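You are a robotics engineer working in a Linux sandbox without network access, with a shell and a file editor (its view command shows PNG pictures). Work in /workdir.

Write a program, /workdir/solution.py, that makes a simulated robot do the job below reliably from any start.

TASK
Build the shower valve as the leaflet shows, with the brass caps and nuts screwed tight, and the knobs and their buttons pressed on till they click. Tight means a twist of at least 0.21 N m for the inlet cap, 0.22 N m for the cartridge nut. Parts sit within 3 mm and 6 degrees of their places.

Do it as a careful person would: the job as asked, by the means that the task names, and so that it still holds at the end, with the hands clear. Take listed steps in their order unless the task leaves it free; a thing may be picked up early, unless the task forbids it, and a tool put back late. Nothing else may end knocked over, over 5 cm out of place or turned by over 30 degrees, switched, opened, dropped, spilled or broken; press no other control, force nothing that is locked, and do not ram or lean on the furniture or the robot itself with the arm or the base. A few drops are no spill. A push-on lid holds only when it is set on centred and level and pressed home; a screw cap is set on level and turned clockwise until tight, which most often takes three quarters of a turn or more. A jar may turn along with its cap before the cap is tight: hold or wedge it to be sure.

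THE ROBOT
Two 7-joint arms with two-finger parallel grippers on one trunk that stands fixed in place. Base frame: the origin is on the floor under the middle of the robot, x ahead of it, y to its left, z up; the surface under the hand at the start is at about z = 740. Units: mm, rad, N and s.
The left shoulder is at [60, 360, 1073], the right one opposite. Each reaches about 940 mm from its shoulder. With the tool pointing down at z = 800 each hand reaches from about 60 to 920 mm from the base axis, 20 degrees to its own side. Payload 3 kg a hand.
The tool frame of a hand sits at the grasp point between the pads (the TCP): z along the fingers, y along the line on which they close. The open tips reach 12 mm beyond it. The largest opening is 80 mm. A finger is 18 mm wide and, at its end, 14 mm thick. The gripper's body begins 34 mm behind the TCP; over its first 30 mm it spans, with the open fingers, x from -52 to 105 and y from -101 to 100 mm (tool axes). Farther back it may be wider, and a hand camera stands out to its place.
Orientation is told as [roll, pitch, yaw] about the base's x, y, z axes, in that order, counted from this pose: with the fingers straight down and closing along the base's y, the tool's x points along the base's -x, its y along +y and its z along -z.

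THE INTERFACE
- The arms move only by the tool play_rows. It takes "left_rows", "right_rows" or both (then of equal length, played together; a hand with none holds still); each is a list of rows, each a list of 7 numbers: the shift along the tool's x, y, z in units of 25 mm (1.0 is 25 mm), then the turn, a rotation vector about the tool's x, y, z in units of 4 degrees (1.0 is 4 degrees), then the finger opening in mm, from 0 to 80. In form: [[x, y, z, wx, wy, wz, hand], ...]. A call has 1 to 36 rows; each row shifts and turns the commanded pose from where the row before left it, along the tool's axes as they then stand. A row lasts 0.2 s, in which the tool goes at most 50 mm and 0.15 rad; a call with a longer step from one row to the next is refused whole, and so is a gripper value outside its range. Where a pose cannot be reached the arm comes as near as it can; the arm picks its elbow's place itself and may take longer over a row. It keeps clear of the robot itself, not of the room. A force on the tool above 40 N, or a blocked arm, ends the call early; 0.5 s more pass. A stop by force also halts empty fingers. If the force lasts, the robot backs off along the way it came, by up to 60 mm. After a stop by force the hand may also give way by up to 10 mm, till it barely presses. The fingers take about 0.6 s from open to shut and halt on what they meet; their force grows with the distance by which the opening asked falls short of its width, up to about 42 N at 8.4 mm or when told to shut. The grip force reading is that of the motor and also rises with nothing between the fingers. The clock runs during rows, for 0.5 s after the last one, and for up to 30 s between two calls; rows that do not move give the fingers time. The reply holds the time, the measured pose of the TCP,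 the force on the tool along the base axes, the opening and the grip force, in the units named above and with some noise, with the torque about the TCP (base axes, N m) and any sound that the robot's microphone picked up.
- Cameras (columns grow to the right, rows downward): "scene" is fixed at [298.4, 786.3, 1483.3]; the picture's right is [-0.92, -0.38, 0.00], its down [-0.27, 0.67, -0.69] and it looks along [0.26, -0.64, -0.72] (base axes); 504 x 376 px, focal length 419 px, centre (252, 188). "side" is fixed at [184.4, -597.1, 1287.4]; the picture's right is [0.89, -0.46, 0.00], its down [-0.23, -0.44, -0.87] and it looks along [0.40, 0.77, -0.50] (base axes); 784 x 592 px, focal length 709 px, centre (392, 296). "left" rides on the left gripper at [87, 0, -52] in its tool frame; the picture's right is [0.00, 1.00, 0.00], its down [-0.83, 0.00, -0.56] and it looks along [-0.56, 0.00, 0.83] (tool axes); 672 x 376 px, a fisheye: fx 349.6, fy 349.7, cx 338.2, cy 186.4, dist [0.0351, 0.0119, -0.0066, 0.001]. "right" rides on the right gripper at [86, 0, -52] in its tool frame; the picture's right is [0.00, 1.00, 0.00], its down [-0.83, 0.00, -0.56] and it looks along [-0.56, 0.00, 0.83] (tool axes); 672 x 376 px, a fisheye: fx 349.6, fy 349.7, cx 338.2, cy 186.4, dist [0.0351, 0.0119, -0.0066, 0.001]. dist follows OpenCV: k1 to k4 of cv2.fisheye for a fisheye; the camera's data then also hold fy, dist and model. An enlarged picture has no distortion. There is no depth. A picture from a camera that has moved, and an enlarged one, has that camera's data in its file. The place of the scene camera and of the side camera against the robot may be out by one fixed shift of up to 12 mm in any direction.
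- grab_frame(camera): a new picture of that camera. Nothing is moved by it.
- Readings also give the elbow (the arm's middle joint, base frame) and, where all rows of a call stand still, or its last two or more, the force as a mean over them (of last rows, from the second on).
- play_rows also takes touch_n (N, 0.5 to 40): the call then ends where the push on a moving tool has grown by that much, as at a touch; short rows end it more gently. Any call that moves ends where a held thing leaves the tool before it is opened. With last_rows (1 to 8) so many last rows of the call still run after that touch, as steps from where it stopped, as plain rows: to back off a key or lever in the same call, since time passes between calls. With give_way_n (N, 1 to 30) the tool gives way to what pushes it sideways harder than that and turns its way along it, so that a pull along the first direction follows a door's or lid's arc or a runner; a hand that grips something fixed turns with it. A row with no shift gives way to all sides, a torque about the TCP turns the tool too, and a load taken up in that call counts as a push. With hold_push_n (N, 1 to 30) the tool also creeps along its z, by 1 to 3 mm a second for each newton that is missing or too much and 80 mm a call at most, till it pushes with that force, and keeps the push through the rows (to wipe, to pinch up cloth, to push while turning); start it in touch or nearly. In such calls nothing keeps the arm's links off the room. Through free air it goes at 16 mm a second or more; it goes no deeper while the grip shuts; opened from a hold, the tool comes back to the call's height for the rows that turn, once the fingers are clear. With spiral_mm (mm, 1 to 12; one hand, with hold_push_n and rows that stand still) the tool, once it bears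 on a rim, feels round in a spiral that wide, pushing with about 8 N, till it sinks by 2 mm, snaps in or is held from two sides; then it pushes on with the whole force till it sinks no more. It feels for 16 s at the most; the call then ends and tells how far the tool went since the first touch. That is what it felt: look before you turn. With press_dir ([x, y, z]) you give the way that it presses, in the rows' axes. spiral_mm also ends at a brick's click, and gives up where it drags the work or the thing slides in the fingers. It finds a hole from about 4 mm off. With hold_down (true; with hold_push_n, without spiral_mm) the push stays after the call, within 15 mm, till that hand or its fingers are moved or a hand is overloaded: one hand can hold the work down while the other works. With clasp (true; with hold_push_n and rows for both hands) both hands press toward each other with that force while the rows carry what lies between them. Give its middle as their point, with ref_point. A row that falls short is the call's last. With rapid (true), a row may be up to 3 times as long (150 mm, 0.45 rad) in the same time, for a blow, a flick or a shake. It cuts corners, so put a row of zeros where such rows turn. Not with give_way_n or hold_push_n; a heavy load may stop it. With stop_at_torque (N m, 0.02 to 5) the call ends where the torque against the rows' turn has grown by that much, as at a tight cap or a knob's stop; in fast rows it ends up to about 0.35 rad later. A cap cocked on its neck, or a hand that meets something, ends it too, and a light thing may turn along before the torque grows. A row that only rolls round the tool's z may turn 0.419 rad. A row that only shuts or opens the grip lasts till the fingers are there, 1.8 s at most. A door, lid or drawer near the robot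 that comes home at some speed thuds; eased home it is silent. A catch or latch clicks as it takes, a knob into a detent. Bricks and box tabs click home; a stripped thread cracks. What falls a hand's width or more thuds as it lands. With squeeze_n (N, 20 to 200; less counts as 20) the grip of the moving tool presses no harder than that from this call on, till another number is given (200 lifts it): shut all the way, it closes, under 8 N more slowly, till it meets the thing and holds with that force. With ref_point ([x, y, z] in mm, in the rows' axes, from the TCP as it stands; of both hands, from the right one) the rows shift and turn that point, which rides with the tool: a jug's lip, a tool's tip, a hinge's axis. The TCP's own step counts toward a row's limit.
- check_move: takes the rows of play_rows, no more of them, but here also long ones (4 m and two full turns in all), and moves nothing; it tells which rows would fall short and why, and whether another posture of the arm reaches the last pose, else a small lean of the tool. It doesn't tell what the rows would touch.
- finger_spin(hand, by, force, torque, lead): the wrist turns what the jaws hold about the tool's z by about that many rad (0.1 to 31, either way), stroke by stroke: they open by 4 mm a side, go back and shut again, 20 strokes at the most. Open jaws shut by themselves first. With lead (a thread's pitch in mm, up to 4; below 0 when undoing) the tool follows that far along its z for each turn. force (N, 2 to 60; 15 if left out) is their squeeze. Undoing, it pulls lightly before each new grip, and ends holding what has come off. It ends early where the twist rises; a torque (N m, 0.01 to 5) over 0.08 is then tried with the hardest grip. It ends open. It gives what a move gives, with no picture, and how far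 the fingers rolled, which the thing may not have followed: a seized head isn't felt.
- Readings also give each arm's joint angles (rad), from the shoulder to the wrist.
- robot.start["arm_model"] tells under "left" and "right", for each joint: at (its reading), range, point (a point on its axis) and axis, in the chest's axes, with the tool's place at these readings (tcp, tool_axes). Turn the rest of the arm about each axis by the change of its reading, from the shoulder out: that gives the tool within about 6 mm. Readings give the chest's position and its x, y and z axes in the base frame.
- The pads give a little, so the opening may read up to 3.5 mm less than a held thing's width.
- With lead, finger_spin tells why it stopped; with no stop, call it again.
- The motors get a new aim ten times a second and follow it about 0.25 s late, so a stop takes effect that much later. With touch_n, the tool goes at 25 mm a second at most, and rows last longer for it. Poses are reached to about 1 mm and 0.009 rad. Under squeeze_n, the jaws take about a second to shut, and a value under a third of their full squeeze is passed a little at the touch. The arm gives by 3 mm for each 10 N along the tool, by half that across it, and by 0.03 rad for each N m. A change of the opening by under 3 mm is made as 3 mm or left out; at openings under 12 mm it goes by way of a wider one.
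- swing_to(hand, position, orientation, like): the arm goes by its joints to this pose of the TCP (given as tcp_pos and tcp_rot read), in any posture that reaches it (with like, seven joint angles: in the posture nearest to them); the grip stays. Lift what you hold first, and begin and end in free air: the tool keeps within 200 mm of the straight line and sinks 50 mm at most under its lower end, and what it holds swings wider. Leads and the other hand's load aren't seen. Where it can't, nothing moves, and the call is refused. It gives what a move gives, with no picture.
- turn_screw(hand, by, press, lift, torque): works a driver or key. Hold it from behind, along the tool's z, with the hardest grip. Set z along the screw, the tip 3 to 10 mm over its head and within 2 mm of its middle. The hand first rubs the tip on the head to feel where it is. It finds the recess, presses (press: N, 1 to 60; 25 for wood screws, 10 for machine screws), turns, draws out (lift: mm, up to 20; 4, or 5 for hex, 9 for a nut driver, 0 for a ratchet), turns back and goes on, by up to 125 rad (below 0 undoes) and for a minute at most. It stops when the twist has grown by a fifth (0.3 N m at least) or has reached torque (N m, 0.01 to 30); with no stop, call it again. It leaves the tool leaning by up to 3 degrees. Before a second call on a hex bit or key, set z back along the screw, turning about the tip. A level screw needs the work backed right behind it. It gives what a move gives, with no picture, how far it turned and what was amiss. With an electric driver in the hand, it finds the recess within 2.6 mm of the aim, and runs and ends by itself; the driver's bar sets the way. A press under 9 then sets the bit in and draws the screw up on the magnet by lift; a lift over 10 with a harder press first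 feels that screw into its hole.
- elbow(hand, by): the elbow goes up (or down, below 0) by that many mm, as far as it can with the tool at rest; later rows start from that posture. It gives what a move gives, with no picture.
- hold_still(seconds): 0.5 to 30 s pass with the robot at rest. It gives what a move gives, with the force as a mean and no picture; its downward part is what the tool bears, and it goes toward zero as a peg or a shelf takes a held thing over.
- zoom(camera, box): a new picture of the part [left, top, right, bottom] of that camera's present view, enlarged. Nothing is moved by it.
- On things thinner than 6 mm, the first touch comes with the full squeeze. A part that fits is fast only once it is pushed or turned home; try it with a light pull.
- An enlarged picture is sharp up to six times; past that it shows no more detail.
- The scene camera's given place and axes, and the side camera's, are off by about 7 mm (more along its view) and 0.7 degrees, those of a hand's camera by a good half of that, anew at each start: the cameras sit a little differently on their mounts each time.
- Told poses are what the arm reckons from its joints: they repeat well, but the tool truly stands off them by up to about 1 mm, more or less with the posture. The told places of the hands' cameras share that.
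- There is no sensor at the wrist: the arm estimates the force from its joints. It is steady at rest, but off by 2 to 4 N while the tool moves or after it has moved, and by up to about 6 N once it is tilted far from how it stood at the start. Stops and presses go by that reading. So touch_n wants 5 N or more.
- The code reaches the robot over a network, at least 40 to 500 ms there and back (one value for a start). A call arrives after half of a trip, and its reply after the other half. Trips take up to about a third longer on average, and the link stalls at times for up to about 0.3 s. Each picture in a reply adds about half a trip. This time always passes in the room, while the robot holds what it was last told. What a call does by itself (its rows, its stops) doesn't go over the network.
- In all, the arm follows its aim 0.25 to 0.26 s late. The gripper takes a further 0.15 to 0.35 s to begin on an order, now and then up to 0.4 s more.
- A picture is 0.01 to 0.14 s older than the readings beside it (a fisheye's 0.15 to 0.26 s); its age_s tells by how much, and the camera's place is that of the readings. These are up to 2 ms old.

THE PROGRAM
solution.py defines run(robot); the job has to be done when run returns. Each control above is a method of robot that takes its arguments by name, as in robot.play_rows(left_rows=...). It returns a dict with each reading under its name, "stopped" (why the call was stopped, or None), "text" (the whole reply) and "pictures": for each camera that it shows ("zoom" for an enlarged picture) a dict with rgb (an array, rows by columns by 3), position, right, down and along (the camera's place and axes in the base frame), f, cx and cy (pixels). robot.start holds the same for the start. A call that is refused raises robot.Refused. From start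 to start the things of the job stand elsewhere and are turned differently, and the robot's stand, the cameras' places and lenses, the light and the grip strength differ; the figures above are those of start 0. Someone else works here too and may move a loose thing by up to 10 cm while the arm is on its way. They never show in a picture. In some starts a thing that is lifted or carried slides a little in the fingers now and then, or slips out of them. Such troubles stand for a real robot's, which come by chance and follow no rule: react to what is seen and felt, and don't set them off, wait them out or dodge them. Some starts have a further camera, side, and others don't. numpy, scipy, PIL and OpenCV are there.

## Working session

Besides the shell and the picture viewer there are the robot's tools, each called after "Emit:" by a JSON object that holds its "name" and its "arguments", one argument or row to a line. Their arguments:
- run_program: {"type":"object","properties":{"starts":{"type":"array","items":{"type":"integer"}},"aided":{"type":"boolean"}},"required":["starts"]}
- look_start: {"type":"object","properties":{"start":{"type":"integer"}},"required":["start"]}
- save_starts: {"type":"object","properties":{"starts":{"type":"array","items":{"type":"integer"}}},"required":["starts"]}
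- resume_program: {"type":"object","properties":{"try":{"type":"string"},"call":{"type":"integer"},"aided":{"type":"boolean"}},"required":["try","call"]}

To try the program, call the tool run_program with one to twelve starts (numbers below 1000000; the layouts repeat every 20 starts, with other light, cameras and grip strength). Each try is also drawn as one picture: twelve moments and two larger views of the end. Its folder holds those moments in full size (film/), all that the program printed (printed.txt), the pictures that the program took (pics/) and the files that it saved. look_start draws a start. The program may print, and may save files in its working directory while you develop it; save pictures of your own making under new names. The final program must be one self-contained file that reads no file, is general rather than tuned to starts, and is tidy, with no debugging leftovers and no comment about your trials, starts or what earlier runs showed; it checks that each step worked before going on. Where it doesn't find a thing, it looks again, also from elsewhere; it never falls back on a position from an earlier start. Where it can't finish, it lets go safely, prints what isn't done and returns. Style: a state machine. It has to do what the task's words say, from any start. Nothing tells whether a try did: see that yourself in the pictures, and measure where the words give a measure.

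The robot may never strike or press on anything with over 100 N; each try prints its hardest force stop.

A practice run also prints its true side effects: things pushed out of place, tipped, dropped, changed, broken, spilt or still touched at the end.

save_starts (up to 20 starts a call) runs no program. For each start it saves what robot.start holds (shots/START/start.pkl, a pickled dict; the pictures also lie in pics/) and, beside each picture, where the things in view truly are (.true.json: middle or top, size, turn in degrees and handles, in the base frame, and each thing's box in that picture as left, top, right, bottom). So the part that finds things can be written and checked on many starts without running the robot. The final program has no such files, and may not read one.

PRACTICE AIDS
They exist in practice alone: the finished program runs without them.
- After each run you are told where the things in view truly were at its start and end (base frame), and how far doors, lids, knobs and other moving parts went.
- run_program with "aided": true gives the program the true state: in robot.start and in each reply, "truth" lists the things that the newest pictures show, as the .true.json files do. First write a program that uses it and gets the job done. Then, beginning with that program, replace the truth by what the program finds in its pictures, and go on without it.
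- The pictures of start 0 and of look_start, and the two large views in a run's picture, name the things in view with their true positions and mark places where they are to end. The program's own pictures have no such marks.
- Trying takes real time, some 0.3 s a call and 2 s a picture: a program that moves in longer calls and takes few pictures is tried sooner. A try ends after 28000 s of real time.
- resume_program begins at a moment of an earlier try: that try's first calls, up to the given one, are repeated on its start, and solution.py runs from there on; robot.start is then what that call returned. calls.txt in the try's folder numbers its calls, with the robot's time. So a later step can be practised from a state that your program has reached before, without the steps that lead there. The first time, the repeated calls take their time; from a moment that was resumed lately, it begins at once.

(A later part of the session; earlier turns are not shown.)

```bash
cd /workdir; cat src/a_model.py
```

```text
"""Builds the shower valve of the leaflet with two arms, their hand cameras and their sense of touch.

Lengths are in mm and angles in rad. Heights of parts count from their own foot, seats from the table.
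"""
from dataclasses import dataclass, replace
from enum import Enum, auto
from functools import lru_cache
from itertools import chain, islice, product

import cv2
import numpy as np
from scipy.optimize import least_squares
from scipy.spatial.transform import Rotation
from scipy.stats import theilslopes

TABLE = 740.0


# ---------------------------------------------------------------- the parts and the leaflet

class Fixing(Enum):
    LAID = auto()
    PRESSED = auto()
    CLICKED = auto()
    SCREWED = auto()


@dataclass(frozen=True)
class Kind:
    """A sort of part: how it looks and how it is taken and fitted."""
    name: str
    radius: float
    height: float
    circles: tuple      # (radius, height) of the edges that show from above
    underside: tuple    # those that show from below, if it can stand upside down and then looks different
    rims: tuple         # those that show from the side, from the foot up
    patches: tuple      # (inner radius, outer radius, height, colour) of the top faces, the body's colour first
    grip_width: float   # width between the pads
    grip_at: float      # height of the finger tips
    fixing: Fixing
    entered: float      # with its foot below this it has not landed on a rim
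    seat: float         # height of its foot once it is fitted
    straddle: float = 0.0   # opening with which the finger tips reach its top past the stem
    slant: float = 0.0      # about how far its axis rises towards its top when it lies on its side

    @property
    def middle(self):
        """The height of its middle; a cartridge's thin stem does not count."""
        return min(self.height / 2, 22.0)


CHECK_VALVE = Kind(
    "check valve", 8, 21, circles=((8.05, 20), (7.0, 21), (4.97, 21)), underside=((8.1, 3.2), (7.1, 0)),
    rims=((7, 0), (8.1, 3.2), (8, 5.3), (8, 20)), patches=((6, 7.5, 21, "grey"), (0, 3.5, 21, "green")),
    grip_width=15.8, grip_at=11, fixing=Fixing.LAID, entered=48, seat=40)
STRAINER = Kind(
    "gauze strainer", 11.2, 15, circles=((10.85, 13.5), (9.32, 15)), underside=((11.2, 0), (8.3, 1)),
    rims=((11, 0), (10.9, 3.1), (10.8, 13.5)), patches=((0, 9.5, 15, "grey"),),
    grip_width=22, grip_at=3, fixing=Fixing.LAID, entered=55, seat=52)
CAP = Kind(
    "inlet cap", 15.4, 27, circles=((14.56, 27),), underside=((15.4, 0), (13.4, 0), (12.4, 1.2)),
    rims=((15.2, 0), (15.2, 24), (14.56, 27)), patches=((0, 13.5, 27, "brass"),),
    grip_width=30.6, grip_at=10, fixing=Fixing.SCREWED, entered=51, seat=43)
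THERMOSTAT = Kind(
    "thermostat cartridge", 13.4, 64, circles=((13.54, 26.8), (9.03, 37), (3.4, 64)), underside=(),
    rims=((10.6, 0.5), (11.1, 23.9), (13.2, 24), (13.2, 26.4), (9, 26.8), (9, 38), (4.4, 38.5), (4.4, 64)),
    patches=((9, 12, 27, "red"), (0, 3, 64, "grey")),
    grip_width=18, grip_at=28.7, fixing=Fixing.PRESSED, entered=54.5, seat=32)
FLOW_CARTRIDGE = replace(THERMOSTAT, name="flow cartridge", patches=((9, 12, 27, "blue"), (0, 3, 64, "grey")))
NUT = Kind(
    "cartridge nut", 19, 17, circles=((18.26, 17), (9.57, 17)), underside=((18.8, 0), (16.4, 0), (15.4, 1.2)),
    rims=((18.9, 0), (19, 13.3), (18.7, 17)), patches=((11, 17, 17, "brass"),),
    grip_width=37.6, grip_at=8, fixing=Fixing.SCREWED, entered=54, seat=46, straddle=22)
SLEEVE = Kind(
    "chrome sleeve", 25, 40, circles=((22.0, 38.6), (20.6, 40), (5.25, 40)), underside=((25, 0.5), (21, 0), (19.6, 1.6)),
    rims=((25, 0), (25, 32), (22, 32.1), (22, 38.6)), patches=((7, 19, 40, "grey"),),
    grip_width=49.2, grip_at=19, fixing=Fixing.LAID, entered=44, seat=40, straddle=16)
PLATE = Kind(
    "trim plate", 29, 5, circles=(), underside=(), rims=(), patches=(),
    grip_width=58, grip_at=-6, fixing=Fixing.LAID, entered=74, seat=70)
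STOP_RING = Kind(
    "stop ring", 13, 9.5, circles=((12.45, 9.5), (6.18, 9.5), (4.9, 8.3)), underside=(),
    rims=((12.9, 0), (12.9, 9.5)), patches=((6.5, 11, 9.5, "brass"),),
    grip_width=25.5, grip_at=2, fixing=Fixing.LAID, entered=85, seat=80, straddle=14)
BLACK_KNOB = Kind(
    "black knob", 21, 26, circles=((19.5, 26), (9.36, 26), (8.35, 25)), underside=((20.7, 0), (15, 0), (13.8, 1.3)),
    rims=((20.9, 0), (20.9, 24.6), (19.7, 26)), patches=((11, 18, 26, "black"),),
    grip_width=41.5, grip_at=10, fixing=Fixing.CLICKED, entered=88, seat=81)
CHROME_KNOB = replace(BLACK_KNOB, name="chrome knob", patches=((11, 18, 26, "grey"),))
RED_BUTTON = Kind(
    "red knob button", 12, 15, circles=((12.05, 13.2), (10.42, 15)), underside=((12.1, 6.5), (8, 1), (7, 0)),
    rims=((8, 0.5), (8, 6.4), (12, 6.5), (12, 14)), patches=((0, 10, 15, "red"),),
    grip_width=23.7, grip_at=7.5, fixing=Fixing.CLICKED, entered=104, seat=100.5, slant=0.2)
BLUE_BUTTON = replace(RED_BUTTON, name="blue knob button", patches=((0, 10, 15, "blue"),))

PORTS = {"HOT": 98.0, "TEMP": 36.0, "MIDDLE": 0.0, "FLOW": -36.0, "COLD": -98.0}   # along the valve

LEAFLET = (
    (CHECK_VALVE, "HOT"), (CHECK_VALVE, "COLD"), (STRAINER, "HOT"), (STRAINER, "COLD"),
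    (CAP, "HOT"), (CAP, "COLD"), (THERMOSTAT, "TEMP"), (FLOW_CARTRIDGE, "FLOW"),
    (NUT, "TEMP"), (NUT, "FLOW"), (SLEEVE, "TEMP"), (SLEEVE, "FLOW"), (PLATE, "MIDDLE"),
    (STOP_RING, "TEMP"), (BLACK_KNOB, "TEMP"), (CHROME_KNOB, "FLOW"),
    (RED_BUTTON, "TEMP"), (BLUE_BUTTON, "FLOW"),
)

BODY_HALF, BODY_TOP = (26.2, 116.1), 40.0
LABEL_OFFSET, LABEL_TOP = -37.05, 14.6
LABEL_HALF = {"HOT": (6.2, 17.15), "TEMP": (7.2, 22.2), "FLOW": (7.2, 22.2), "COLD": (6.2, 17.15)}
INLET_CIRCLES, SOCKET_CIRCLES = ((8.5, 50.8), (9.7, 52), (11.3, 52)), ((11.45, 54.8), (12.65, 56), (14.25, 56))
PLATE_HALF, PLATE_HOLE, PLATE_REST = (29.0, 124.0), ((22.9, 4.2), (23.8, 5)), 12.0


def turn_z(angle):
    c, s = np.cos(angle), np.sin(angle)
    return np.array([[c, -s, 0], [s, c, 0], [0, 0, 1.0]])


def on_table(places, height=0.0):
    """The points at a height over one or more places."""
    places = np.asarray(places, float)[..., :2]
    return np.concatenate([places, np.full_like(places[..., :1], TABLE + height)], axis=-1)


def outline(circles, count=48):
    """Points on level circles round the z axis, and the tangents there."""
    a = (np.arange(count) + 0.5) * 2 * np.pi / count
    points = [np.column_stack([r * np.cos(a), r * np.sin(a), np.full(count, z)]) for r, z in circles]
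    tangent = np.column_stack([-np.sin(a), np.cos(a), np.zeros(count)])
    return np.vstack(points), np.tile(tangent, (len(circles), 1))


def rectangle(half, height):
    """Points on a level rectangle round the z axis, and the tangents there."""
    xs, ys = (np.linspace(1.5 - h, h - 1.5, int(2 * np.sqrt(2 * h))) for h in half)
    points = [(x, side * half[1], height) for side in (1, -1) for x in xs]
    points += [(side * half[0], y, height) for side in (1, -1) for y in ys]
    return np.array(points), np.repeat(np.eye(3)[:2], [2 * len(xs), 2 * len(ys)], axis=0)


def placed(shape, origin, yaw=0.0):
    return shape[0] @ turn_z(yaw).T + origin, shape[1] @ turn_z(yaw).T


def joined(shapes):
    return tuple(np.vstack(part) for part in zip(*shapes))


def valve_outline(open_ports):
    """The edges of the body, of the labels and of the ports that still lie open, in the valve's own axes."""
    labels = [placed(rectangle(half, LABEL_TOP), [LABEL_OFFSET, PORTS[name], 0]) for name, half in LABEL_HALF.items()]
    ports = [placed(outline(INLET_CIRCLES if name in ("HOT", "COLD") else SOCKET_CIRCLES, 24), [0, PORTS[name], 0])
             for name in open_ports]
    return joined([rectangle(BODY_HALF, BODY_TOP)] + labels + ports)


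UPRIGHT, LYING, INVERTED = 0.0, np.pi / 2, np.pi


@dataclass(eq=False)
class Thing:
    """A part in the room. Its foot is the point under its middle; lying, its top points the way of its yaw."""
    kind: Kind
    foot: np.ndarray
    yaw: float = 0.0
    tilt: float = UPRIGHT
    slant: float = 0.0

    @property
    def axes(self):
        return Rotation.from_euler("yz", [self.tilt - self.slant, self.yaw]).as_matrix()

    @property
    def middle(self):
        return self.foot + [0, 0, self.kind.radius if self.tilt == LYING else self.kind.middle]

    def resembles(self, others):
        """Whether one of some other things is of its kind, at its place, and upright or tipped like it."""
        return any(other.kind is self.kind and (other.tilt == UPRIGHT) == (self.tilt == UPRIGHT)
                   and np.linalg.norm(other.foot - self.foot) < 10 for other in others)

    def place(self, shape):
        """An outline in the part's own axes, brought into the room."""
        return (shape[0] - [0, 0, self.kind.middle]) @ self.axes.T + self.middle, shape[1] @ self.axes.T

    def edges(self, eye):
        """The outline that shows from a point above it, in its own axes."""
        if self.tilt != LYING:
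            return part_outline(self.kind) if self.tilt == UPRIGHT else outline(self.kind.underside)
        x, y, _ = self.axes.T @ (eye - self.middle)
        points, tangents = outline(self.kind.rims, 32)
        facing = points @ [x, y, 0] > 0
        radii, heights = np.transpose(self.kind.rims)
        flanks = [(side * y * np.interp(z, heights, radii), -side * x * np.interp(z, heights, radii), z)
                  for z in np.linspace(heights[0] + 0.5, heights[-1] - 0.5, 16) for side in np.array([1, -1]) / np.hypot(x, y)]
        return joined([(points[facing], tangents[facing]), (flanks, [(0, 0, 1)] * len(flanks))])

    def hull(self):
        """Points all round it."""
        heights = 0, self.kind.height
        return self.place(joined([rectangle(PLATE_HALF, z) for z in heights]) if self.kind is PLATE
                          else outline([(self.kind.radius, z) for z in heights], 12))[0]


def part_outline(kind):
    """The edges of a part that show from above, in its own axes."""
    if kind is not PLATE:
        return outline(kind.circles)
    holes = [placed(outline(PLATE_HOLE, 24), [0, PORTS[name], 0]) for name in ("TEMP", "FLOW")]
    return joined(holes + [rectangle(PLATE_HALF, kind.height)])
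```

```bash
cd /workdir; cat src/b_vision.py
```

```text
# ---------------------------------------------------------------- pictures

CAMERA_AT = np.array([86.5, 0.0, -52.0])    # the hand camera in tool axes
CAMERA_AXES = Rotation.from_euler("zy", [np.pi / 2, -0.5974]).as_matrix()

# Log of red/green and of blue/green against the mat's own, and the spread that is allowed.
HUES = {"mat": (0, 0, 0.13), "grey": (0.30, 0.10, 0.17), "black": (0.26, 0.13, 0.25), "brass": (0.48, -0.92, 0.42),
        "red": (1.35, 0.0, 0.5), "blue": (-0.35, 0.8, 0.42), "green": (-0.42, -0.42, 0.3)}


class View:
    """A pinhole picture and the place from where it was taken."""

    def __init__(self, picture, tcp, mount, mat):
        self.log = np.log(picture["rgb"].astype(np.float32) + 6)
        self.lens = np.array([[picture["f"], 0, picture["cx"] - 0.5], [0, picture["f"], picture["cy"] - 0.5], [0, 0, 1]])
        u, _, vt = np.linalg.svd(np.column_stack([picture["right"], picture["down"], picture["along"]]))
        self.tcp, self.tool_axes, self.mat = tcp, u @ vt @ CAMERA_AXES.T, mat
        self.remount(mount)

    def remount(self, mount):
        """Places the camera by the shift and the turn that it has on its mount."""
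        self.position = self.tcp + self.tool_axes @ (CAMERA_AT + mount[:3])
        self.axes = self.tool_axes @ Rotation.from_rotvec(mount[3:]).as_matrix() @ CAMERA_AXES

    def project(self, points):
        h = (points - self.position) @ (self.axes @ self.lens.T)
        return h[..., :2] / np.maximum(h[..., 2:], 1.0)

    def shows(self, pixels, margin=0):
        return np.all((pixels > margin) & (pixels < np.array(self.log.shape[1::-1]) - 1 - margin), axis=-1)

    def scale(self, point):
        """Pixels for each mm near a point."""
        return self.lens[0, 0] / ((point - self.position) @ self.axes[:, 2])

    @lru_cache(maxsize=6)
    def blurred(self, sigma):
        return cv2.GaussianBlur(self.log, (0, 0), sigma)

    @lru_cache(maxsize=10)
    def likeness(self, colour):
        """How much each pixel is like a colour, from 0 to 1."""
        red, green, blue = cv2.split(self.blurred(1.0) - self.mat)
        to_red, to_blue, spread = HUES[colour]
        away = ((red - green - to_red) ** 2 + (blue - green - to_blue) ** 2) / spread ** 2
        like = 1 / (1 + away ** 3)
        if colour in ("grey", "black"):
            light = np.clip((green + 0.7) / 0.35, 0, 1)
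            like = like * (light if colour == "grey" else 1 - light)
        return like.astype(np.float32)

    def amount(self, colour, pixels):
        """The mean likeness of some pixels to a colour."""
        return cv2.remap(self.likeness(colour), pixels.astype(np.float32)[None], None, cv2.INTER_LINEAR,
                         borderMode=cv2.BORDER_REPLICATE).mean()

    def flatten(self, image, grid, height):
        """An image of this view laid on the level plane at that height; NaN where it shows nothing."""
        corner = on_table(grid.low, height) - self.position
        plane = np.column_stack([[0, grid.step, 0], [grid.step, 0, 0], corner])
        return cv2.warpPerspective(image, self.lens @ self.axes.T @ plane, grid.shape[::-1],
                                   flags=cv2.INTER_LINEAR | cv2.WARP_INVERSE_MAP, borderValue=(np.nan,) * 3)

    def contrast(self, sigma, pixels, normals):
        """The strength of edges at pixels, across a normal that is given for each row of them."""
        image = self.blurred(max(1.0, round(sigma * 2) / 2))
        at, half = pixels.astype(np.float32), normals[:, None].astype(np.float32)
        ahead, behind = (cv2.remap(image, at + s * half, None, cv2.INTER_LINEAR, borderMode=cv2.BORDER_REPLICATE)
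                         for s in (1, -1))
        return np.linalg.norm(ahead - behind, axis=2) * max(1.0, sigma)

    def edge_frame(self, points, tangents):
        pixels = self.project(points)
        along = self.project(points + 0.01 * tangents) - pixels
        return pixels, along[:, ::-1] * [1, -1] / np.maximum(np.linalg.norm(along, axis=1, keepdims=True), 1e-9)

    def nearest_edges(self, shape, reach):
        """For each point of an outline the clearest edge near it: pixels, normals, which were found, and the scale."""
        pixels, normals = self.edge_frame(*shape)
        scale = self.scale(shape[0].mean(axis=0))
        span = max(2.0, reach * scale)
        offsets = np.arange(-span - 0.5, span + 0.6, 0.5)
        strength = self.contrast(1.0, pixels[:, None] + offsets[:, None] * normals[:, None], normals)
        before, at, after = strength[:, :-2], strength[:, 1:-1], strength[:, 2:]
        worth = ((at > before) & (at >= after) & (at > 0.05)) * np.sqrt(at) * np.exp(-(offsets[1:-1] / span) ** 2)
        best = np.arange(len(pixels)), worth.argmax(axis=1)
        bend = np.minimum((before - 2 * at + after)[best], -1e-6)
        offset = offsets[1:-1][best[1]] + 0.25 * (before - after)[best] / bend
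        return pixels + offset[:, None] * normals, normals, (worth[best] > 0) & self.shows(pixels, span + 2), scale


class Grid:
    """A rectangle of the table cut into cells; rows run along x, columns along y."""

    def __init__(self, low, high, step):
        self.low, self.step = np.array(low, float), step
        self.shape = tuple(int(n) for n in (np.array(high) - self.low) / step)

    def place(self, cells):
        return self.low + np.asarray(cells) * self.step


def shift_scores(view, points, tangents, shifts, blur):
    """How well an outline lies on the edges of a view, for each of the shifts."""
    found = view.contrast(blur * view.scale(points.mean(axis=0)), view.project(points[:, None] + shifts),
                          view.edge_frame(points, tangents)[1])
    return np.mean(found / (found + 0.15), axis=0)


def best_shift(view, points, tangents, shifts, blur):
    scores = shift_scores(view, points, tangents, shifts, blur)
    return shifts[scores.argmax()], scores.max()


def level_shifts(reach, step):
    a = np.arange(-reach, reach + step / 2, step)
    x, y = np.meshgrid(a, a)
    return np.column_stack([x.ravel(), y.ravel(), np.zeros(x.size)])


def locate(view, shape, reach, fineness=0.1):
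    """The level shift, of up to reach, that brings an outline onto a view's edges."""
    points, tangents = shape
    total, step = np.zeros(3), min(0.7, reach / 5)
    while True:
        total = total + best_shift(view, points + total, tangents, level_shifts(reach, step), max(0.12, 0.8 * step))[0]
        if step < fineness:
            return total
        reach, step = 1.5 * step, step / 3.5


def fit_edges(state, arrange, reaches, restrain=lambda state: []):
    """Adjusts a state till the (view, outline) pairs that arrange makes of it lie on the edges of these views.

    Each round looks for edges within the next of the reaches. Returns the state and the share of points on an edge.
    """
    def misfits(trial):
        across = [np.sum((view.project(shape[0]) - pixels) * normals, axis=1)[found] / scale
                  for (view, shape), (pixels, normals, found, scale) in zip(arrange(trial), edges)]
        return np.concatenate(across + [restrain(trial)])

    for reach in reaches:
        edges = [view.nearest_edges(shape, reach) for view, shape in arrange(state)]
        count = sum(found.sum() for _, _, found, _ in edges)
        if count < 3 * len(state):
            return state, 0.0
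        fit = least_squares(misfits, state, loss="cauchy", f_scale=reach / 5, x_scale="jac", max_nfev=20)
        state = fit.x
    shown = sum(view.shows(view.project(shape[0])).sum() for view, shape in arrange(state))
    return state, np.sum(np.abs(fit.fun[:count]) < 0.3) / shown


def match(view, shape, reach):
    """Like locate, on the level, with the share of the outline that then lies on edges."""
    shift, share = fit_edges(locate(view, shape, reach)[:2], lambda xy: [(view, placed(shape, [*xy, 0]))], (0.6, 0.4))
    return np.array([*shift, 0]), share


def rough_fit(view, guess, reach):
    """(fit, thing) for the shift of a guess that agrees best with the edges and the colours of a view."""
    shifts = level_shifts(reach, 0.9)
    scores = shift_scores(view, *guess.place(guess.edges(view.position)), shifts, 0.7)
    square = scores.reshape(round(np.sqrt(len(scores))), -1)
    best = peaks(square, -1)[:3] @ [len(square), 1]
    things = [replace(guess, foot=guess.foot + shifts[i]) for i in best]
    return max(((scores[i] * looks_right(view, thing), thing) for i, thing in zip(best, things)), key=lambda fit: fit[0])


def fine_fit(view, guess):
    """(share of its outline that lies on edges, thing) for the exact place and turn of a good guess."""
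    def moved(state):
        return replace(guess, foot=guess.foot + [*state[:2], 0], yaw=guess.yaw + state[2],
                       slant=guess.slant + state[3] * (guess.tilt == LYING))

    shape = guess.edges(view.position)
    reaches = (2.0, 1.0, 0.5) if guess.tilt == LYING or guess.kind is PLATE else (0.6, 0.4)
    start = np.append(locate(view, guess.place(shape), 3.5), 0.0)
    state, share = fit_edges(start, lambda s: [(view, moved(s).place(shape))], reaches, lambda s: (2, 5) * s[2:])
    return share * looks_right(view, moved(state)), moved(state)


def looks_right(view, thing):
    """From 0 to 1: whether a thing is in view, has its colours and has mat round it."""
    kind = thing.kind
    if kind is PLATE:
        return 1.0
    hull = view.project(thing.hull())
    middle, corners = hull.mean(axis=0), hull[cv2.convexHull(hull.astype(np.float32), returnPoints=False)[:, 0]]
    tests = [view.shows(hull).mean() / 0.7, view.amount("mat", middle + 1.15 * (corners - middle)) / 0.6]
    if thing.tilt == UPRIGHT:
        rings = [(outer, height, colour, 0.45) for _, outer, height, colour in kind.patches]
    else:
        rings = [(0.7 * kind.radius, kind.middle, kind.patches[0][3], 0.2)]
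    tests += [view.amount(colour, view.project(thing.place(outline([(radius, height)]))[0])) / enough
              for radius, height, colour, enough in rings]
    return min(1.0, *tests)


def recognise(view, expected):
    """How a part really stands or lies near the place where it is expected; None if no such part is there."""
    kind = expected.kind
    if kind is PLATE:
        on_end = [replace(expected, foot=on_table(expected.foot, height)) for height in (PLATE_REST, 0)]
    else:
        tilts = (UPRIGHT, INVERTED) if kind.underside else (UPRIGHT,)
        on_end = [Thing(kind, expected.foot, expected.yaw, tilt) for tilt in tilts]
    turns = np.arange(-24, 24) * np.pi / 24 if kind.rims else []
    lying = [Thing(kind, expected.foot, expected.yaw + turn, LYING, kind.slant) for turn in turns]
    for reach, enough in ((8, 0.7), (27, 0.5)):
        rough = sorted((rough_fit(view, guess, reach) for guess in lying), key=lambda fit: -fit[0])[:8]
        rough += [rough_fit(view, guess, span) for guess in on_end for span in (reach / 3, reach)]
        share, thing = max((fine_fit(view, guess) for guess in [expected] + [guess for _, guess in rough]),
                           key=lambda fit: fit[0] + 0.04 * np.cos(fit[1].yaw - expected.yaw))
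        if share > enough:
            return thing
    return None


def mat_colour(views):
    """The colour that most of the table has."""
    return np.median(np.vstack([view.log[::8, ::8].reshape(-1, 3) for view in views]), axis=0)


def ring_mean(image, inner, outer, step):
    n = int(np.ceil(outer / step))
    distance = np.hypot(*np.mgrid[-n:n + 1, -n:n + 1]) * step
    kernel = ((distance >= inner) & (distance <= outer)).astype(np.float32)
    return cv2.filter2D(np.nan_to_num(image), -1, kernel / kernel.sum())


def peaks(image, least):
    """The cells where an image has a peak, the highest first."""
    cells = np.argwhere((image > least) & (image >= cv2.dilate(image, np.ones((9, 9), np.uint8))))
    return cells[np.argsort(-image[tuple(cells.T)])]


def sightings(view, kind, grid):
    """(score, place) of everything in a view that looks like an upright part of this kind."""
    flats = [view.flatten(view.likeness(colour), grid, height) for _, _, height, colour in kind.patches]
    inner, outer, height, _ = kind.patches[0]
    match = np.min([ring_mean(flat, p[0], p[1], grid.step) for flat, p in zip(flats, kind.patches)], axis=0)
    match -= ring_mean(flats[0], kind.radius + 2, kind.radius + 6, grid.step)
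    points, tangents = outline(kind.circles, 24)
    found = []
    for cell in peaks(match, 0.2):
        foot = on_table(grid.place(cell))
        if view.shows(view.project(points + foot)).all():
            shift, fit = best_shift(view, points + foot, tangents, level_shifts(4, 0.8), 0.7)
            found.append((fit * np.sqrt(match[tuple(cell)]), (foot + shift)[:2]))
    return found


def standing(views, kind, grid):
    """(support, foot) of all that several views agree on as an upright part of this kind."""
    seen = sorted(((score, place, i) for i, view in enumerate(views) for score, place in sightings(view, kind, grid)),
                  key=lambda s: -s[0])
    while seen:
        near = [s for s in seen if np.linalg.norm(s[1] - seen[0][1]) < 11]
        seen = [s for s in seen if np.linalg.norm(s[1] - near[0][1]) >= 11]
        foot = on_table(np.median([s[1] for s in near], axis=0))
        rim = outline([(kind.radius + 4, kind.height)], 8)[0] + foot
        showing = sum(view.shows(view.project(rim)).all() for view in views)
        scores = {i: score / (1 + np.sum((place - foot[:2]) ** 2) / 16) for score, place, i in reversed(near)}
        yield sum(scores.values()) / (max(showing, len(scores)) + 0.5), foot


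def mosaic(views, colour, grid, height, masks=None, unseen=0.0):
    """The mean likeness to a colour over all views, on a level plane. Masks hold NaN for the pixels to leave out."""
    flats = np.array([view.flatten(view.likeness(colour) + mask, grid, height)
                      for view, mask in zip(views, masks or [0] * len(views))])
    count = np.isfinite(flats).sum(axis=0)
    return np.where(count > 0, np.nansum(flats, axis=0) / np.maximum(count, 1), unseen)


def changes(before, after, grid, height):
    """The cells of a level plane where a view shows something that an earlier one did not, shadows aside."""
    old, new = (np.nan_to_num(view.flatten(view.blurred(1.0), grid, height)) for view in (before, after))
    near = np.ones((5, 5), np.uint8)
    change = new - np.clip(new, cv2.erode(old, near), cv2.dilate(old, near))
    shade = cv2.medianBlur(change.mean(axis=2), 5).clip(-0.25, 0)
    bare = mosaic([after], "mat", grid, height, unseen=1.0) > 0.5
    return (np.linalg.norm(change - shade[..., None], axis=2) > 0.12) & (old[..., 0] > 0) & ~bare


def find_bar(image, grid, half):
    """Middle and turn of the blob that is most like a bar with these half sizes along x and y."""
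    mask = cv2.morphologyEx((image > 0.5).astype(np.uint8), cv2.MORPH_OPEN, np.ones((3, 3), np.uint8))
    best, misfit = None, 25.0
    for contour in cv2.findContours(mask, cv2.RETR_EXTERNAL, cv2.CHAIN_APPROX_SIMPLE)[0]:
        corners = grid.place(cv2.boxPoints(cv2.minAreaRect(contour))[:, ::-1])
        short, long = sorted((corners[1] - corners[0], corners[2] - corners[1]), key=np.linalg.norm)
        error = abs(np.linalg.norm(short) / 2 - half[0]) + abs(np.linalg.norm(long) / 2 - half[1]) / 2
        if error < misfit:
            long = long * np.sign(long[1])
            best, misfit = (corners.mean(axis=0), np.arctan2(-long[0], long[1])), error
    return best


def valve_edges(view, valve, yaw, open_ports):
    """Which points of the valve's outline a view shows; the body hides the labels from behind."""
    shape = valve_outline(open_ports)
    points = placed(shape, valve, yaw)[0]
    rays = (view.position - points) @ turn_z(yaw)
    past_body = shape[0][:, 0] + rays[:, 0] / rays[:, 2] * (BODY_TOP - LABEL_TOP) < -BODY_HALF[0] - 1
    shown = view.shows(view.project(points), 5) & (past_body | (shape[0][:, 2] > LABEL_TOP))
    return shape[0][shown], shape[1][shown]


def calibrate(views, valve, yaw):
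    """Fits a camera's mount and the pose of the bare valve to views taken with that camera.

    Returns the mount, the valve's place and yaw, and the share of the valve's outline that lies on edges.
    """
    def arrange(trial):
        for view in views:
            view.remount(trial[:6])
        return [(view, placed(shape, on_table(trial[6:8]), trial[8])) for view, shape in shapes]

    def restrain(trial):
        return np.r_[trial[:3] / 10, trial[3:6] * 60]

    def misfits(trial):
        errors = [(view.project(shape[0][::20]) - pixels).ravel() / view.scale(shape[0][0])
                  for (view, shape), pixels in zip(arrange(trial), matches)]
        return np.concatenate(errors + [restrain(trial)])

    state = np.r_[np.zeros(6), valve[:2], yaw]
    for reach in (16, 5):
        shapes = [(view, valve_edges(view, on_table(state[6:8]), state[8], LABEL_HALF)) for view in views]
        shapes = [(view, shape) for view, shape in shapes if len(shape[0]) > 120]
        matches = [view.project(shape[0][::20] + locate(view, shape, reach, 0.3)) for view, shape in arrange(state)]
        state = least_squares(misfits, state, loss="soft_l1", f_scale=0.5, x_scale="jac").x
    state, share = fit_edges(state, arrange, (2.0, 1.2, 0.7, 0.5), restrain)
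    return state[:6], on_table(state[6:8]), state[8], share
```

```bash
cd /workdir; cat src/c_arm.py
```

```text
# ---------------------------------------------------------------- the arms

TIP = 12.2                                  # the finger tips beyond the TCP
TRAVEL = TABLE + 175                        # at this TCP height a held part clears the whole valve
TOUCH = 8.0                                 # the push in N that counts as a touch
GIVE = 0.3                                  # mm for each N along the tool, and half of it across
UPPER_ARM, FOREARM = 326.6, 392.8
DOWN = np.diag([-1.0, 1.0, -1.0])
GAZE = CAMERA_AT + 200 * np.array([-np.sin(0.227), 0, np.cos(0.227)])   # a thing here is seen almost from straight above


class Setback(Exception):
    """A step did not go as planned."""


@dataclass(frozen=True, eq=False)
class Pose:
    """A pose of the TCP. The yaw counts on past half a turn; a positive pitch lifts the camera's side."""
    position: np.ndarray
    yaw: float
    pitch: float = 0.0

    @property
    def axes(self):
        return turn_z(self.yaw) @ DOWN @ Rotation.from_rotvec([0, self.pitch, 0]).as_matrix()

    @staticmethod
    def placing(local, point, yaw, pitch=0.0):
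        """The pose that brings a point given in tool axes to a point of the room."""
        return Pose(point - Pose(np.zeros(3), yaw, pitch).axes @ local, yaw, pitch)

    def at_height(self, z):
        return Pose(np.array([*self.position[:2], z]), self.yaw, self.pitch)

    def raised(self, by):
        return self.at_height(self.position[2] + by)

    def toward(self, other, share):
        return Pose(self.position + share * (other.position - self.position),
                    self.yaw + share * (other.yaw - self.yaw), self.pitch + share * (other.pitch - self.pitch))


def nearest_turn(angle, near, period=2 * np.pi):
    return angle + period * np.round((near - angle) / period)


class Arm:
    """One arm with its hand and camera. It keeps track of the pose that was last commanded."""

    def __init__(self, robot, side):
        self.robot, self.side = robot, side
        self.sign = 1 if side == "left" else -1
        self.shoulder = np.array([60.0, 360.0 * self.sign, 1073.0])
        self.lens = robot.start["pictures"][side]
        self.mat = None                     # the mat's colour in this camera
        self.mount = np.zeros(6)            # how far the camera is shifted and turned on its mount
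        self.home = Pose(np.array([250.0, 640.0 * self.sign, 1050.0]), 0.0)     # out of the other arm's way
        self.ready = Pose(np.array([600.0, 300.0 * self.sign, 1050.0]), 0.0)    # high over the table
        self.sounds = ""
        self.read(robot.start)
        self.opening = min(80.0, self.width)
        self.pose, self.axes = self.measured, self.measured_axes
        self.adrift = True                  # the commanded pose is known only as well as it was measured

    def read(self, reply):
        position = np.array(reply[f"{self.side}_tcp_pos"], float)
        self.measured_axes = Rotation.from_euler("xyz", reply[f"{self.side}_tcp_rot"]).as_matrix() @ DOWN
        self.joints = reply[f"{self.side}_joint angles"]
        self.width = reply[f"{self.side}_grip_width"]
        self.force = np.array(reply[f"{self.side}_wrist_force"], float)
        self.sounds += "".join(line for line in reply.get("text", "").splitlines() if line.startswith("heard"))
        x, y, z = self.measured_axes.T
        yaw = nearest_turn(np.arctan2(-y[0], y[1]), self.bearing(position) + self.sign * self.joints[6])
        self.measured = Pose(position, yaw, np.arctan2(x[2], -z[2]))

    def bearing(self, position):
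        return np.arctan2(position[1] - self.shoulder[1], position[0] - self.shoulder[0])

    def yaw_range(self, position):
        """The yaws that the wrist reaches with ease at a place."""
        middle = self.bearing(position) - 0.79 * self.sign
        return middle - 2.5, middle + 2.5

    def wrist(self, pose):
        """Where the wrist is, from the shoulder."""
        along = pose.axes[:, 2]
        out = pose.position - 207 * along - self.shoulder
        across = out - (out @ along) * along
        return out - 88 * across / np.linalg.norm(across)

    def forearm(self, pose):
        """Two points on the low end of the forearm."""
        wrist = self.wrist(pose)
        return self.shoulder + wrist + [[0, 0, 0], [*-100 * wrist[:2] / np.linalg.norm(wrist[:2]), 45]]

    def lean(self, pose):
        """How far the fingers point away from the shoulder, and how far to one side."""
        outward, sideways, _ = pose.axes[:, 2] @ turn_z(self.bearing(pose.position))
        return outward, abs(sideways)

    def stretch(self, pose):
        """The distance from the shoulder to the wrist; the arm is folded at 213 and straight at 719."""
        return np.linalg.norm(self.wrist(pose))

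    def posture(self, pose):
        """Joint angles near those that reach a pose with the elbow up, where it is clear of the room."""
        wrist = self.wrist(pose)
        bearing, span = np.arctan2(wrist[1], wrist[0]), np.clip(np.linalg.norm(wrist), 213, 719)
        shoulder = (np.arctan2(np.hypot(*wrist[:2]), wrist[2]) - 0.255
                    - np.arccos((UPPER_ARM ** 2 + span ** 2 - FOREARM ** 2) / (2 * UPPER_ARM * span)))
        elbow = 0.467 + np.arccos((span ** 2 - UPPER_ARM ** 2 - FOREARM ** 2) / (2 * UPPER_ARM * FOREARM))
        return [float(angle) for angle in (-self.sign * bearing, shoulder, 0, elbow, 0, np.pi - shoulder - elbow,
                                           self.sign * (pose.yaw - bearing))]

    def leeway(self, *poses):
        """How far, in mm, these poses leave the arm from folded or straight, the wrist from its ends and the trunk."""
        margins = []
        for pose in poses:
            stretch, (outward, sideways), (bend, roll) = self.stretch(pose), self.lean(pose), self.posture(pose)[5:]
            margins += [stretch - 220, 706 - stretch, 300 * (bend - outward + 0.35),
                        300 * (2.65 - abs(roll + 0.79) - 1.3 * sideways)]
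            if abs(pose.pitch) > 0.3:
                margins.append(pose.position[0] - 207 * pose.axes[0, 2] - 225)
        return min(margins)

    def rows(self, poses):
        position, axes, rows = self.pose.position, self.axes, []
        for pose in poses:
            turn = Rotation.from_matrix(axes.T @ pose.axes).as_rotvec()
            rows.append([float(v) for v in (*(axes.T @ (pose.position - position) / 25), *np.degrees(turn) / 4,
                                            self.opening)])
            position, axes = pose.position, pose.axes
        return rows

    def path(self, goals, step, turn):
        poses, last = [], self.pose
        for goal in goals:
            count = max(np.linalg.norm(goal.position - last.position) / step,
                        np.hypot(goal.yaw - last.yaw, goal.pitch - last.pitch) / turn)
            count = max(1, int(np.ceil(count)))
            poses += [last.toward(goal, (i + 1) / count) for i in range(count)]
            last = goal
        return poses

    def reaches(self, *goals):
        """Whether the arm can pass through these poses from where it is."""
        if self.leeway(goals[-1]) < 0:
            return False
        reply = self.robot.check_move(**{f"{self.side}_rows": self.rows(self.path(goals, 100.0, 0.45))})
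        return "fall short" not in reply["text"]

    def play(self, poses, **options):
        """Goes through poses that lie a row apart; returns why it was stopped, if it was."""
        for first in range(0, len(poses), 36):
            part, start = poses[first:first + 36], self.pose
            reply = self.robot.play_rows(**{f"{self.side}_rows": self.rows(part)}, **options)
            self.read(reply)
            stop = reply["stopped"] or ("out of reach" if "out of reach" in reply["text"] else None)
            self.adrift = self.adrift or bool(stop) or "hold_push_n" in options
            if stop and "left the tool" in stop:
                self.width = 0.0
            if stop and "row's line" in stop:
                line = part[-1].position - start.position
                self.pose = start.toward(part[-1], (self.measured.position - start.position) @ line / (line @ line))
                self.axes = self.pose.axes
            elif stop:
                self.pose, self.axes = self.measured, self.measured_axes
            elif "hold_push_n" in options:
                self.pose = self.measured if "spiral_mm" in options else part[-1]
                self.pose = self.pose.at_height(self.measured.position[2] - GIVE * self.force[2])
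                self.axes = self.pose.axes
            else:
                self.pose, self.axes = part[-1], part[-1].axes
            if stop:
                return stop
        return None

    def move(self, *goals, step=45.0, turn=0.13, rest=0):
        stop = self.play(self.path(goals, step, turn) + [goals[-1]] * rest)
        if stop:
            raise Setback(f"the {self.side} arm was stopped: {stop}")

    def way_across(self, start, end):
        """A way that is straight, unless it has to bend round the shoulder."""
        middle = min((start.toward(end, share) for share in np.linspace(0.2, 0.8, 7)), key=self.stretch)
        out = (middle.position - self.shoulder) * [1, 1, 0]
        bend = max(0.0, min(260.0, self.stretch(start), self.stretch(end)) - self.stretch(middle))
        return [start, replace(middle, position=middle.position + 1.2 * bend * out / np.linalg.norm(out)), end]

    def way_to(self, goal):
        """Up, across and down."""
        return self.way_across(*(pose.at_height(max(TRAVEL, pose.position[2])) for pose in (self.pose, goal))) + [goal]

    def travel(self, goal, rest=0):
        self.move(*self.way_to(goal), rest=rest)
        if rest and (np.linalg.norm(self.measured.position - goal.position) > 1.5 or abs(self.joints[2]) > 0.3):
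            self.swing(goal)

    def swing(self, goal):
        """Goes through free air by the joints. The elbow is then up, and the commanded pose exactly the goal."""
        orientation = Rotation.from_matrix(goal.axes @ DOWN).as_euler("xyz")
        try:
            reply = self.robot.swing_to(hand=self.side, position=goal.position.tolist(),
                                        orientation=orientation.tolist(), like=self.posture(goal))
        except self.robot.Refused:
            self.move(*self.way_to(goal), rest=2)
            return
        self.read(reply)
        self.adrift = bool(reply["stopped"])
        self.pose, self.axes = (self.measured, self.measured_axes) if self.adrift else (goal, goal.axes)
        if self.adrift:
            raise Setback(f"the {self.side} arm was stopped: {reply['stopped']}")

    def rise(self):
        """Lifts the empty hand clear of everything."""
        stop = self.play(self.path([self.pose.at_height(max(TRAVEL, self.pose.position[2]))], 25.0, 0.1))
        if stop and stop != "out of reach":
            raise Setback(f"the {self.side} arm was stopped: {stop}")
        if stop or abs(self.pose.pitch) > 0.3:
            self.swing(self.ready)
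        elif self.adrift:
            self.swing(self.pose)

    def feel_down(self, z, beyond, force=TOUCH, step=2.0):
        """Goes straight down to a height and a little beyond, or till it pushes with that force.

        Returns whether it touched. As the force is only estimated, an early touch counts once it is felt twice.
        """
        touched = np.inf
        while True:
            way = self.pose.position[2] - z + beyond
            stop = self.play(self.path([self.pose.raised(-way)], max(step, way / 35), 0.1), touch_n=force)
            if stop and "force" not in stop:
                raise Setback(f"the {self.side} arm was stopped: {stop}")
            if not stop or force > TOUCH or not z + 1.5 < self.measured.position[2] < touched - 1:
                return bool(stop)
            touched = self.measured.position[2]

    def spiral(self, width, force):
        self.play([self.pose] * 4, hold_push_n=force, spiral_mm=width)

    def push(self, force, twist=0.0):
        """Pushes down with a force, twisting to and fro, and yields to what it last felt from the side."""
        middle = replace(self.pose, position=self.pose.position + self.force * [GIVE / 2, GIVE / 2, 0])
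        turns = [replace(middle, yaw=middle.yaw + turn) for turn in (twist, -twist, 0)]
        self.play(self.path(turns, 45.0, 0.12) + [middle] * 5, hold_push_n=force)

    def roll(self, angle, step, lead=0.0, **options):
        """Turns clockwise about the upright tool axis, sinking by lead each turn; returns why it stopped."""
        goal = Pose(self.pose.position - [0, 0, lead * angle / (2 * np.pi)], self.pose.yaw - angle)
        return self.play(self.path([goal], 45.0, step), **options)

    def open(self, width):
        self.opening = min(80.0, width)
        self.play([self.pose])

    def shut(self, squeeze=200):
        """Shuts the fingers, and again if their meeting with a fixed thing stopped them."""
        self.opening = 0.0
        for _ in range(3):
            if not self.play([self.pose], squeeze_n=squeeze):
                break

    def release(self, width):
        """Stops pushing, then opens."""
        for _ in range(2):
            if self.force[2] > 5:
                self.play([self.pose.raised(GIVE * self.force[2])])
        self.open(width)
        self.pose = self.pose.at_height(self.measured.position[2])

    def zoom(self, box):
        picture = self.robot.zoom(camera=self.side, box=[int(round(v)) for v in box])["pictures"]["zoom"]
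        return View(picture, self.measured.position, self.mount, self.mat)

    def look(self, point, radius):
        """An enlarged picture of the things round a point."""
        x, y, z = CAMERA_AXES.T @ (self.measured_axes.T @ (point - self.measured.position) - CAMERA_AT)
        aside = max(np.hypot(x, y), 1e-6)
        angle = np.arctan2(aside, z)
        bent = angle * np.polyval([*self.lens["dist"][::-1], 1], angle ** 2) * self.lens["f"] / aside
        half = max(56.0, 1.1 * radius * self.lens["f"] / np.hypot(aside, z))
        half = min(half, 187.0)
        column = np.clip(self.lens["cx"] + bent * x, half, 672 - half)
        row = np.clip(self.lens["cy"] + bent * y, half, 376 - half)
        return self.zoom((column - half, row - half, column + half, row + half))

    def look_wide(self):
        """A picture of the table below and ahead of the camera, without the fingers."""
        return self.zoom((168, 0, 508, 190))
```

```bash
cd /workdir; cat src/d_bench.py
```

```text
# ---------------------------------------------------------------- what stands on the table

def box_points(xs, ys, zs):
    """Points on the faces of a box."""
    lines = [np.linspace(a, b, int(abs(b - a) / 7) + 2) for a, b in (xs, ys, zs)]
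    points = np.stack(np.meshgrid(*lines, indexing="ij"), axis=-1)
    inside = np.zeros(points.shape[:3], bool)
    inside[1:-1, 1:-1, 1:-1] = True
    return points[~inside]


HAND_BODY = np.vstack([box_points((-32, 32), (-102, 102), (-34, -50)), box_points((-52, 0), (-22, 22), (-44, -44)),
                       box_points((0, 94), (-22, 22), (-47, -47)), box_points((105, 105), (-22, 22), (-58, -58)),
                       box_points((-32, 32), (-102, 102), (-100, -100)), box_points((-55, 110), (-25, 25), (-90, -90)),
                       outline([(55, -115), (55, -160), (55, -205)], 16)[0]])


def finger_points(opening):
    half = opening / 2
    finger = np.vstack([box_points((-10, 10), (half, half + 15), (TIP, -8)),
                        box_points((-10, 10), (half + 4, half + 21), (-14, -20)),
                        box_points((-10, 10), (half + 4, half + 27), (-26, -34))])
    return np.vstack([finger, finger * [1, -1, 1]])


def along_sight(eye, points, height):
    """Where the lines of sight through some points pass a height."""
    return eye + (points - eye) * (TABLE + height - eye[2]) / (points[..., 2:] - eye[2])


class Bench:
    """The valve, the leaflet's board and the loose parts, as far as they are known."""

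    def __init__(self):
        self.valve, self.valve_yaw = None, 0.0
        self.board = None       # a point of its foot, the level direction to its back, and half its width
        self.table = None       # points of the bare mat, and how far it stays bare round each
        self.rest = None        # where the plate lay on its blocks
        self.loose = []
        self.fitted = []        # (kind, port)

    def port(self, name, height=0.0):
        return self.valve + turn_z(self.valve_yaw) @ [0, PORTS[name], height]

    def stack_top(self, name):
        """The height of what stands on a port; the plate goes over all of them."""
        return max([56.0] + [kind.seat + kind.height for kind, port in self.fitted if name in (port, "MIDDLE")])

    def solids(self, without=None):
        """Upright cylinders (middle, radius, top) and boxes (middle, yaw, half sizes, top)."""
        posts = [(self.port(name), 15, 56) for name in LABEL_HALF]
        boxes = [(self.valve, self.valve_yaw, (45, 137), 15), (self.valve, self.valve_yaw, BODY_HALF, BODY_TOP),
                 (self.valve, self.valve_yaw, (12, 137), 38)]
        things = [thing for thing in self.loose if thing is not without]
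        things += [Thing(kind, self.port(port, kind.seat), self.valve_yaw) for kind, port in self.fitted]
        for thing in things:
            kind, base = thing.kind, thing.foot[2] - TABLE
            if kind is PLATE:
                boxes.append((thing.foot, thing.yaw, PLATE_HALF, base + kind.height))
            elif thing.tilt == LYING:
                middle = thing.foot + (kind.height / 2 - kind.middle) * thing.axes[:, 2]
                boxes.append((middle, thing.yaw, (kind.height / 2, kind.radius), base + 2 * kind.radius))
            elif kind in (THERMOSTAT, FLOW_CARTRIDGE):
                posts += [(thing.foot, kind.radius, base + 38), (thing.foot, 5, base + kind.height)]
            else:
                posts.append((thing.foot, kind.radius, base + kind.height))
        if self.rest and not (without and without.kind is PLATE):
            boxes.append((self.rest.foot, self.rest.yaw, (38, 98), PLATE_REST))
        return posts, boxes

    def gaps(self, points, without=None):
        """How far each point is from the nearest thing other than the table."""
        posts, boxes = self.solids(without)
        height, gaps = points[:, 2] - TABLE, np.full(len(points), 200.0)
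        for middle, radius, top in posts:
            gaps = np.minimum(gaps, np.maximum(np.hypot(*(points - middle)[:, :2].T) - radius, height - top))
        for middle, yaw, half, top in boxes:
            beyond = np.abs((points - middle) @ turn_z(yaw))[:, :2] - half
            gaps = np.minimum(gaps, np.maximum(beyond.max(axis=1), height - top))
        if self.board:
            foot, back, half = self.board
            before = 0.88 * (foot - points[:, :2]) @ back + 0.45 * height
            beside = np.abs((points[:, :2] - foot) @ [-back[1], back[0]]) - half
            gaps = np.minimum(gaps, np.maximum(np.maximum(before, beside), height - 270))
        return gaps

    def clearance(self, pose, opening, without=None):
        """The least gap between the hand and anything but the part that it is to take."""
        body = pose.position + HAND_BODY @ pose.axes.T
        fingers = pose.position + finger_points(opening) @ pose.axes.T
        if body[:, 2].min() < TABLE + 2.5:
            return 0.0
        return min(self.gaps(body, without).min(), self.gaps(fingers, without).min() + 2)

    def spares(self, arm, pose):
        """Whether the forearm keeps off the table and all that is on it."""
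        points = arm.forearm(pose)
        return min(self.gaps(points).min(), points[0, 2] - TABLE) > 100

    def skim(self, arm, poses, load, lowest):
        """The poses of a way, each raised till the arm and its load (points in tool axes) pass over all things."""
        def clear(pose):
            gap = min(self.clearance(pose, arm.width), self.gaps(pose.position + load @ pose.axes.T).min())
            return gap >= 9 and self.spares(arm, pose)

        heights = []
        for pose in poses:
            pose = pose.at_height(TABLE + lowest + max((load @ -pose.axes[2]).max(), 15))
            while pose.position[2] < TRAVEL and not clear(pose):
                pose = pose.raised(3)
            heights.append(pose.position[2])
        apart = np.abs(np.subtract.outer(np.arange(len(poses)), np.arange(len(poses))))
        heights = np.max(np.array(heights) - 34 * np.maximum(apart - 1, 0), axis=1)
        return [pose.at_height(height) for pose, height in zip(poses, heights)]

    def survey_valve(self, views, grid):
        """Finds the valve; returns whether it was found."""
        body = find_bar(mosaic(views, "brass", grid, BODY_TOP), grid, BODY_HALF)
        if body is None:
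            return False
        self.valve, red = on_table(body[0]), mosaic(views, "red", grid, LABEL_TOP)

        def hot_label(yaw):
            label = self.valve + turn_z(yaw) @ [LABEL_OFFSET, PORTS["HOT"], 0]
            row, column = np.rint((label[:2] - grid.low) / grid.step).astype(int)
            return red[row - 4:row + 5, column - 8:column + 9].sum()

        self.valve_yaw = max((body[1], body[1] + np.pi), key=hot_label)
        return True

    def survey_table(self, views, grid):
        """Finds where the mat lies bare, and the board behind the valve."""
        mat = mosaic(views, "mat", grid, 0)
        room = cv2.distanceTransform(np.pad(mat > 0.3, 1).astype(np.uint8), cv2.DIST_L2, 5)[1:-1:14, 1:-1:14] * grid.step
        self.table = grid.place(np.argwhere(room > 0) * 14), room[room > 0]
        seen = np.any([np.isfinite(view.flatten(view.likeness("mat"), grid, 0)) for view in views], axis=0)
        behind = np.abs(grid.low[0] + grid.step * np.arange(len(mat)) - self.valve[0] - 260) < 160
        covered = (mat < 0.2) & seen & behind[:, None]
        covered = cv2.morphologyEx(covered.astype(np.uint8), cv2.MORPH_OPEN, np.ones((1, 80), np.uint8))
        _, labels, stats, _ = cv2.connectedComponentsWithStats(covered)
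        wide = [i for i, stat in enumerate(stats) if i and stat[cv2.CC_STAT_WIDTH] * grid.step > 300]
        if wide:
            board = labels == max(wide, key=lambda i: stats[i, cv2.CC_STAT_AREA])
            columns = np.flatnonzero(board.any(axis=0))
            xs, ys = grid.place(np.column_stack([board.argmax(axis=0)[columns], columns])).T
            slope, offset, _, _ = theilslopes(xs, ys)
            middle = np.array([offset + slope * ys.mean(), ys.mean()])
            self.board = (middle, np.array([1, -slope]) / np.hypot(1, slope), np.ptp(ys) / 2 + 15)

    def neighbours(self, thing):
        """The small parts that stand within a hand's breadth of a thing, the nearest first."""
        def gap(other):
            return np.linalg.norm(other.foot - thing.foot) - other.kind.radius - thing.kind.radius

        return sorted((other for other in self.loose if other is not thing and other.kind is not PLATE and gap(other) < 40),
                      key=gap)

    def free_spots(self, near, room):
        """Places with that much bare mat round them, the nearest first."""
        spots = on_table(self.table[0][self.table[1] > room])
        spots = spots[self.gaps(spots) > room]
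        return spots[np.argsort(np.linalg.norm(spots - near, axis=1))]

    def bypasses(self, start, end, room):
        """Places to go by between two others; first those whose way is short and leads over bare mat, not over things."""
        start, end = on_table(start), on_table(end)
        places = np.vstack([start, self.free_spots((start + end) / 2, room)[:150]])
        burden = 0.0
        for place in (start, end):
            over = self.gaps(np.linspace(place, places, 25).reshape(-1, 3)).reshape(25, -1) < room
            burden += np.linalg.norm(places - place, axis=1) * (1 + 5 * over.mean(axis=0))
        return places[np.argsort(burden)]

    def forget(self, views):
        """Strikes off the small parts whose places are in full view, so that they are looked for afresh."""
        def in_view(thing):
            rim = outline([(thing.kind.radius + 10, thing.kind.height)], 8)[0] + thing.foot
            return sum(view.shows(view.project(rim)).all() for view in views) >= 2

        self.loose = [thing for thing in self.loose if thing.kind is PLATE or not in_view(thing)]

    def survey_parts(self, views, grid, wanted, ruled_out=()):
        """Adds to the loose parts those of the wanted kinds that several views agree on as standing upright."""
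        small = [kind for kind in wanted if kind is not PLATE]
        bar = PLATE in wanted and find_bar(mosaic(views, "grey", grid, PLATE_REST + PLATE.height), grid, PLATE_HALF)
        if bar:
            self.loose.append(Thing(PLATE, on_table(bar[0], PLATE_REST), bar[1]))
            self.rest = self.rest or self.loose[-1]
        found = [(support, Thing(kind, foot)) for kind in dict.fromkeys(small) for support, foot in standing(views, kind, grid)]
        for support, thing in sorted(found, key=lambda found: -found[0]):
            if support > 0.3 and thing.kind in small and self.has_room(thing) and not thing.resembles(ruled_out):
                self.loose.append(thing)
                small.remove(thing.kind)

    def has_room(self, thing):
        return self.gaps(thing.foot[None])[0] > min(thing.kind.radius - 8, 4)

    def silhouettes(self, view):
        """An image that is NaN where a view shows a known thing, and 0 elsewhere."""
        posts, boxes = self.solids()
        prisms = [(outline([(radius + 2, 0)], 12)[0] + middle, top) for middle, radius, top in posts]
        prisms += [(placed(rectangle(np.add(half, 2), 0), middle, yaw)[0], top) for middle, yaw, half, top in boxes]
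        image = np.zeros(view.log.shape[:2], np.float32)
        for points, top in prisms:
            pixels = view.project(np.vstack([on_table(points), on_table(points, top)]))
            cv2.fillConvexPoly(image, cv2.convexHull(pixels.clip(-5000, 5000).astype(np.int32)), np.nan)
        return image

    def suspects(self, views, grid, wanted, ruled_out=()):
        """Guesses at tipped or hemmed-in parts: patches of their colour and size that no known thing accounts for."""
        masks, found = [self.silhouettes(view) for view in views], []
        for kind in dict.fromkeys(kind for kind in wanted if kind is not PLATE):
            colour = mosaic(views, kind.patches[0][3], grid, kind.radius, masks)
            mat = mosaic(views, "mat", grid, kind.radius, masks, unseen=0.9)
            fit = (ring_mean(colour, 0, 0.9 * kind.radius, grid.step)
                   * ring_mean(mat, 1.4 * kind.radius + 4, 1.4 * kind.radius + 12, grid.step) ** 2)
            guesses = (Thing(kind, on_table(grid.place(cell)), tilt=LYING) for cell in peaks(fit, 0.2))
            found += [guess for guess in guesses if self.has_room(guess) and not guess.resembles(ruled_out)][:3]
        return found

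    def backing(self, eye, points):
        """The heights at which the lines of sight through some points meet the valve or the mat."""
        heights = np.arange(110.0, -1, -2)
        rays = along_sight(eye, points[:, None], heights[:, None])
        return heights[((self.gaps(rays.reshape(-1, 3)).reshape(len(points), -1) <= 0) | (heights == 0)).argmax(axis=1)]

    def intruder(self, before, after, kind):
        """The places covered by a part that has come to lie on or against the valve between two views, if one has."""
        grid = Grid(self.valve[:2] - (100, 190), self.valve[:2] + (100, 190), 0.5)
        changed = changes(before, after, grid, BODY_TOP)
        cells = on_table(grid.place(np.argwhere(changed)), BODY_TOP)
        for peak in peaks(ring_mean(changed.astype(np.float32), 0, kind.radius, grid.step), 0.15):
            cover = cells[np.linalg.norm(cells[:, :2] - grid.place(peak), axis=1) < np.hypot(kind.radius, kind.middle) + 3]
            base = np.percentile(self.backing(after.position, cover[::10]), 65)
            cover = along_sight(after.position, cover, base + (kind.radius + kind.middle) / 2)
            if all(np.hypot(*(thing.foot - cover.mean(axis=0))[:2]) > thing.kind.radius + 5 for thing in self.loose):
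                return cover
        return None
```

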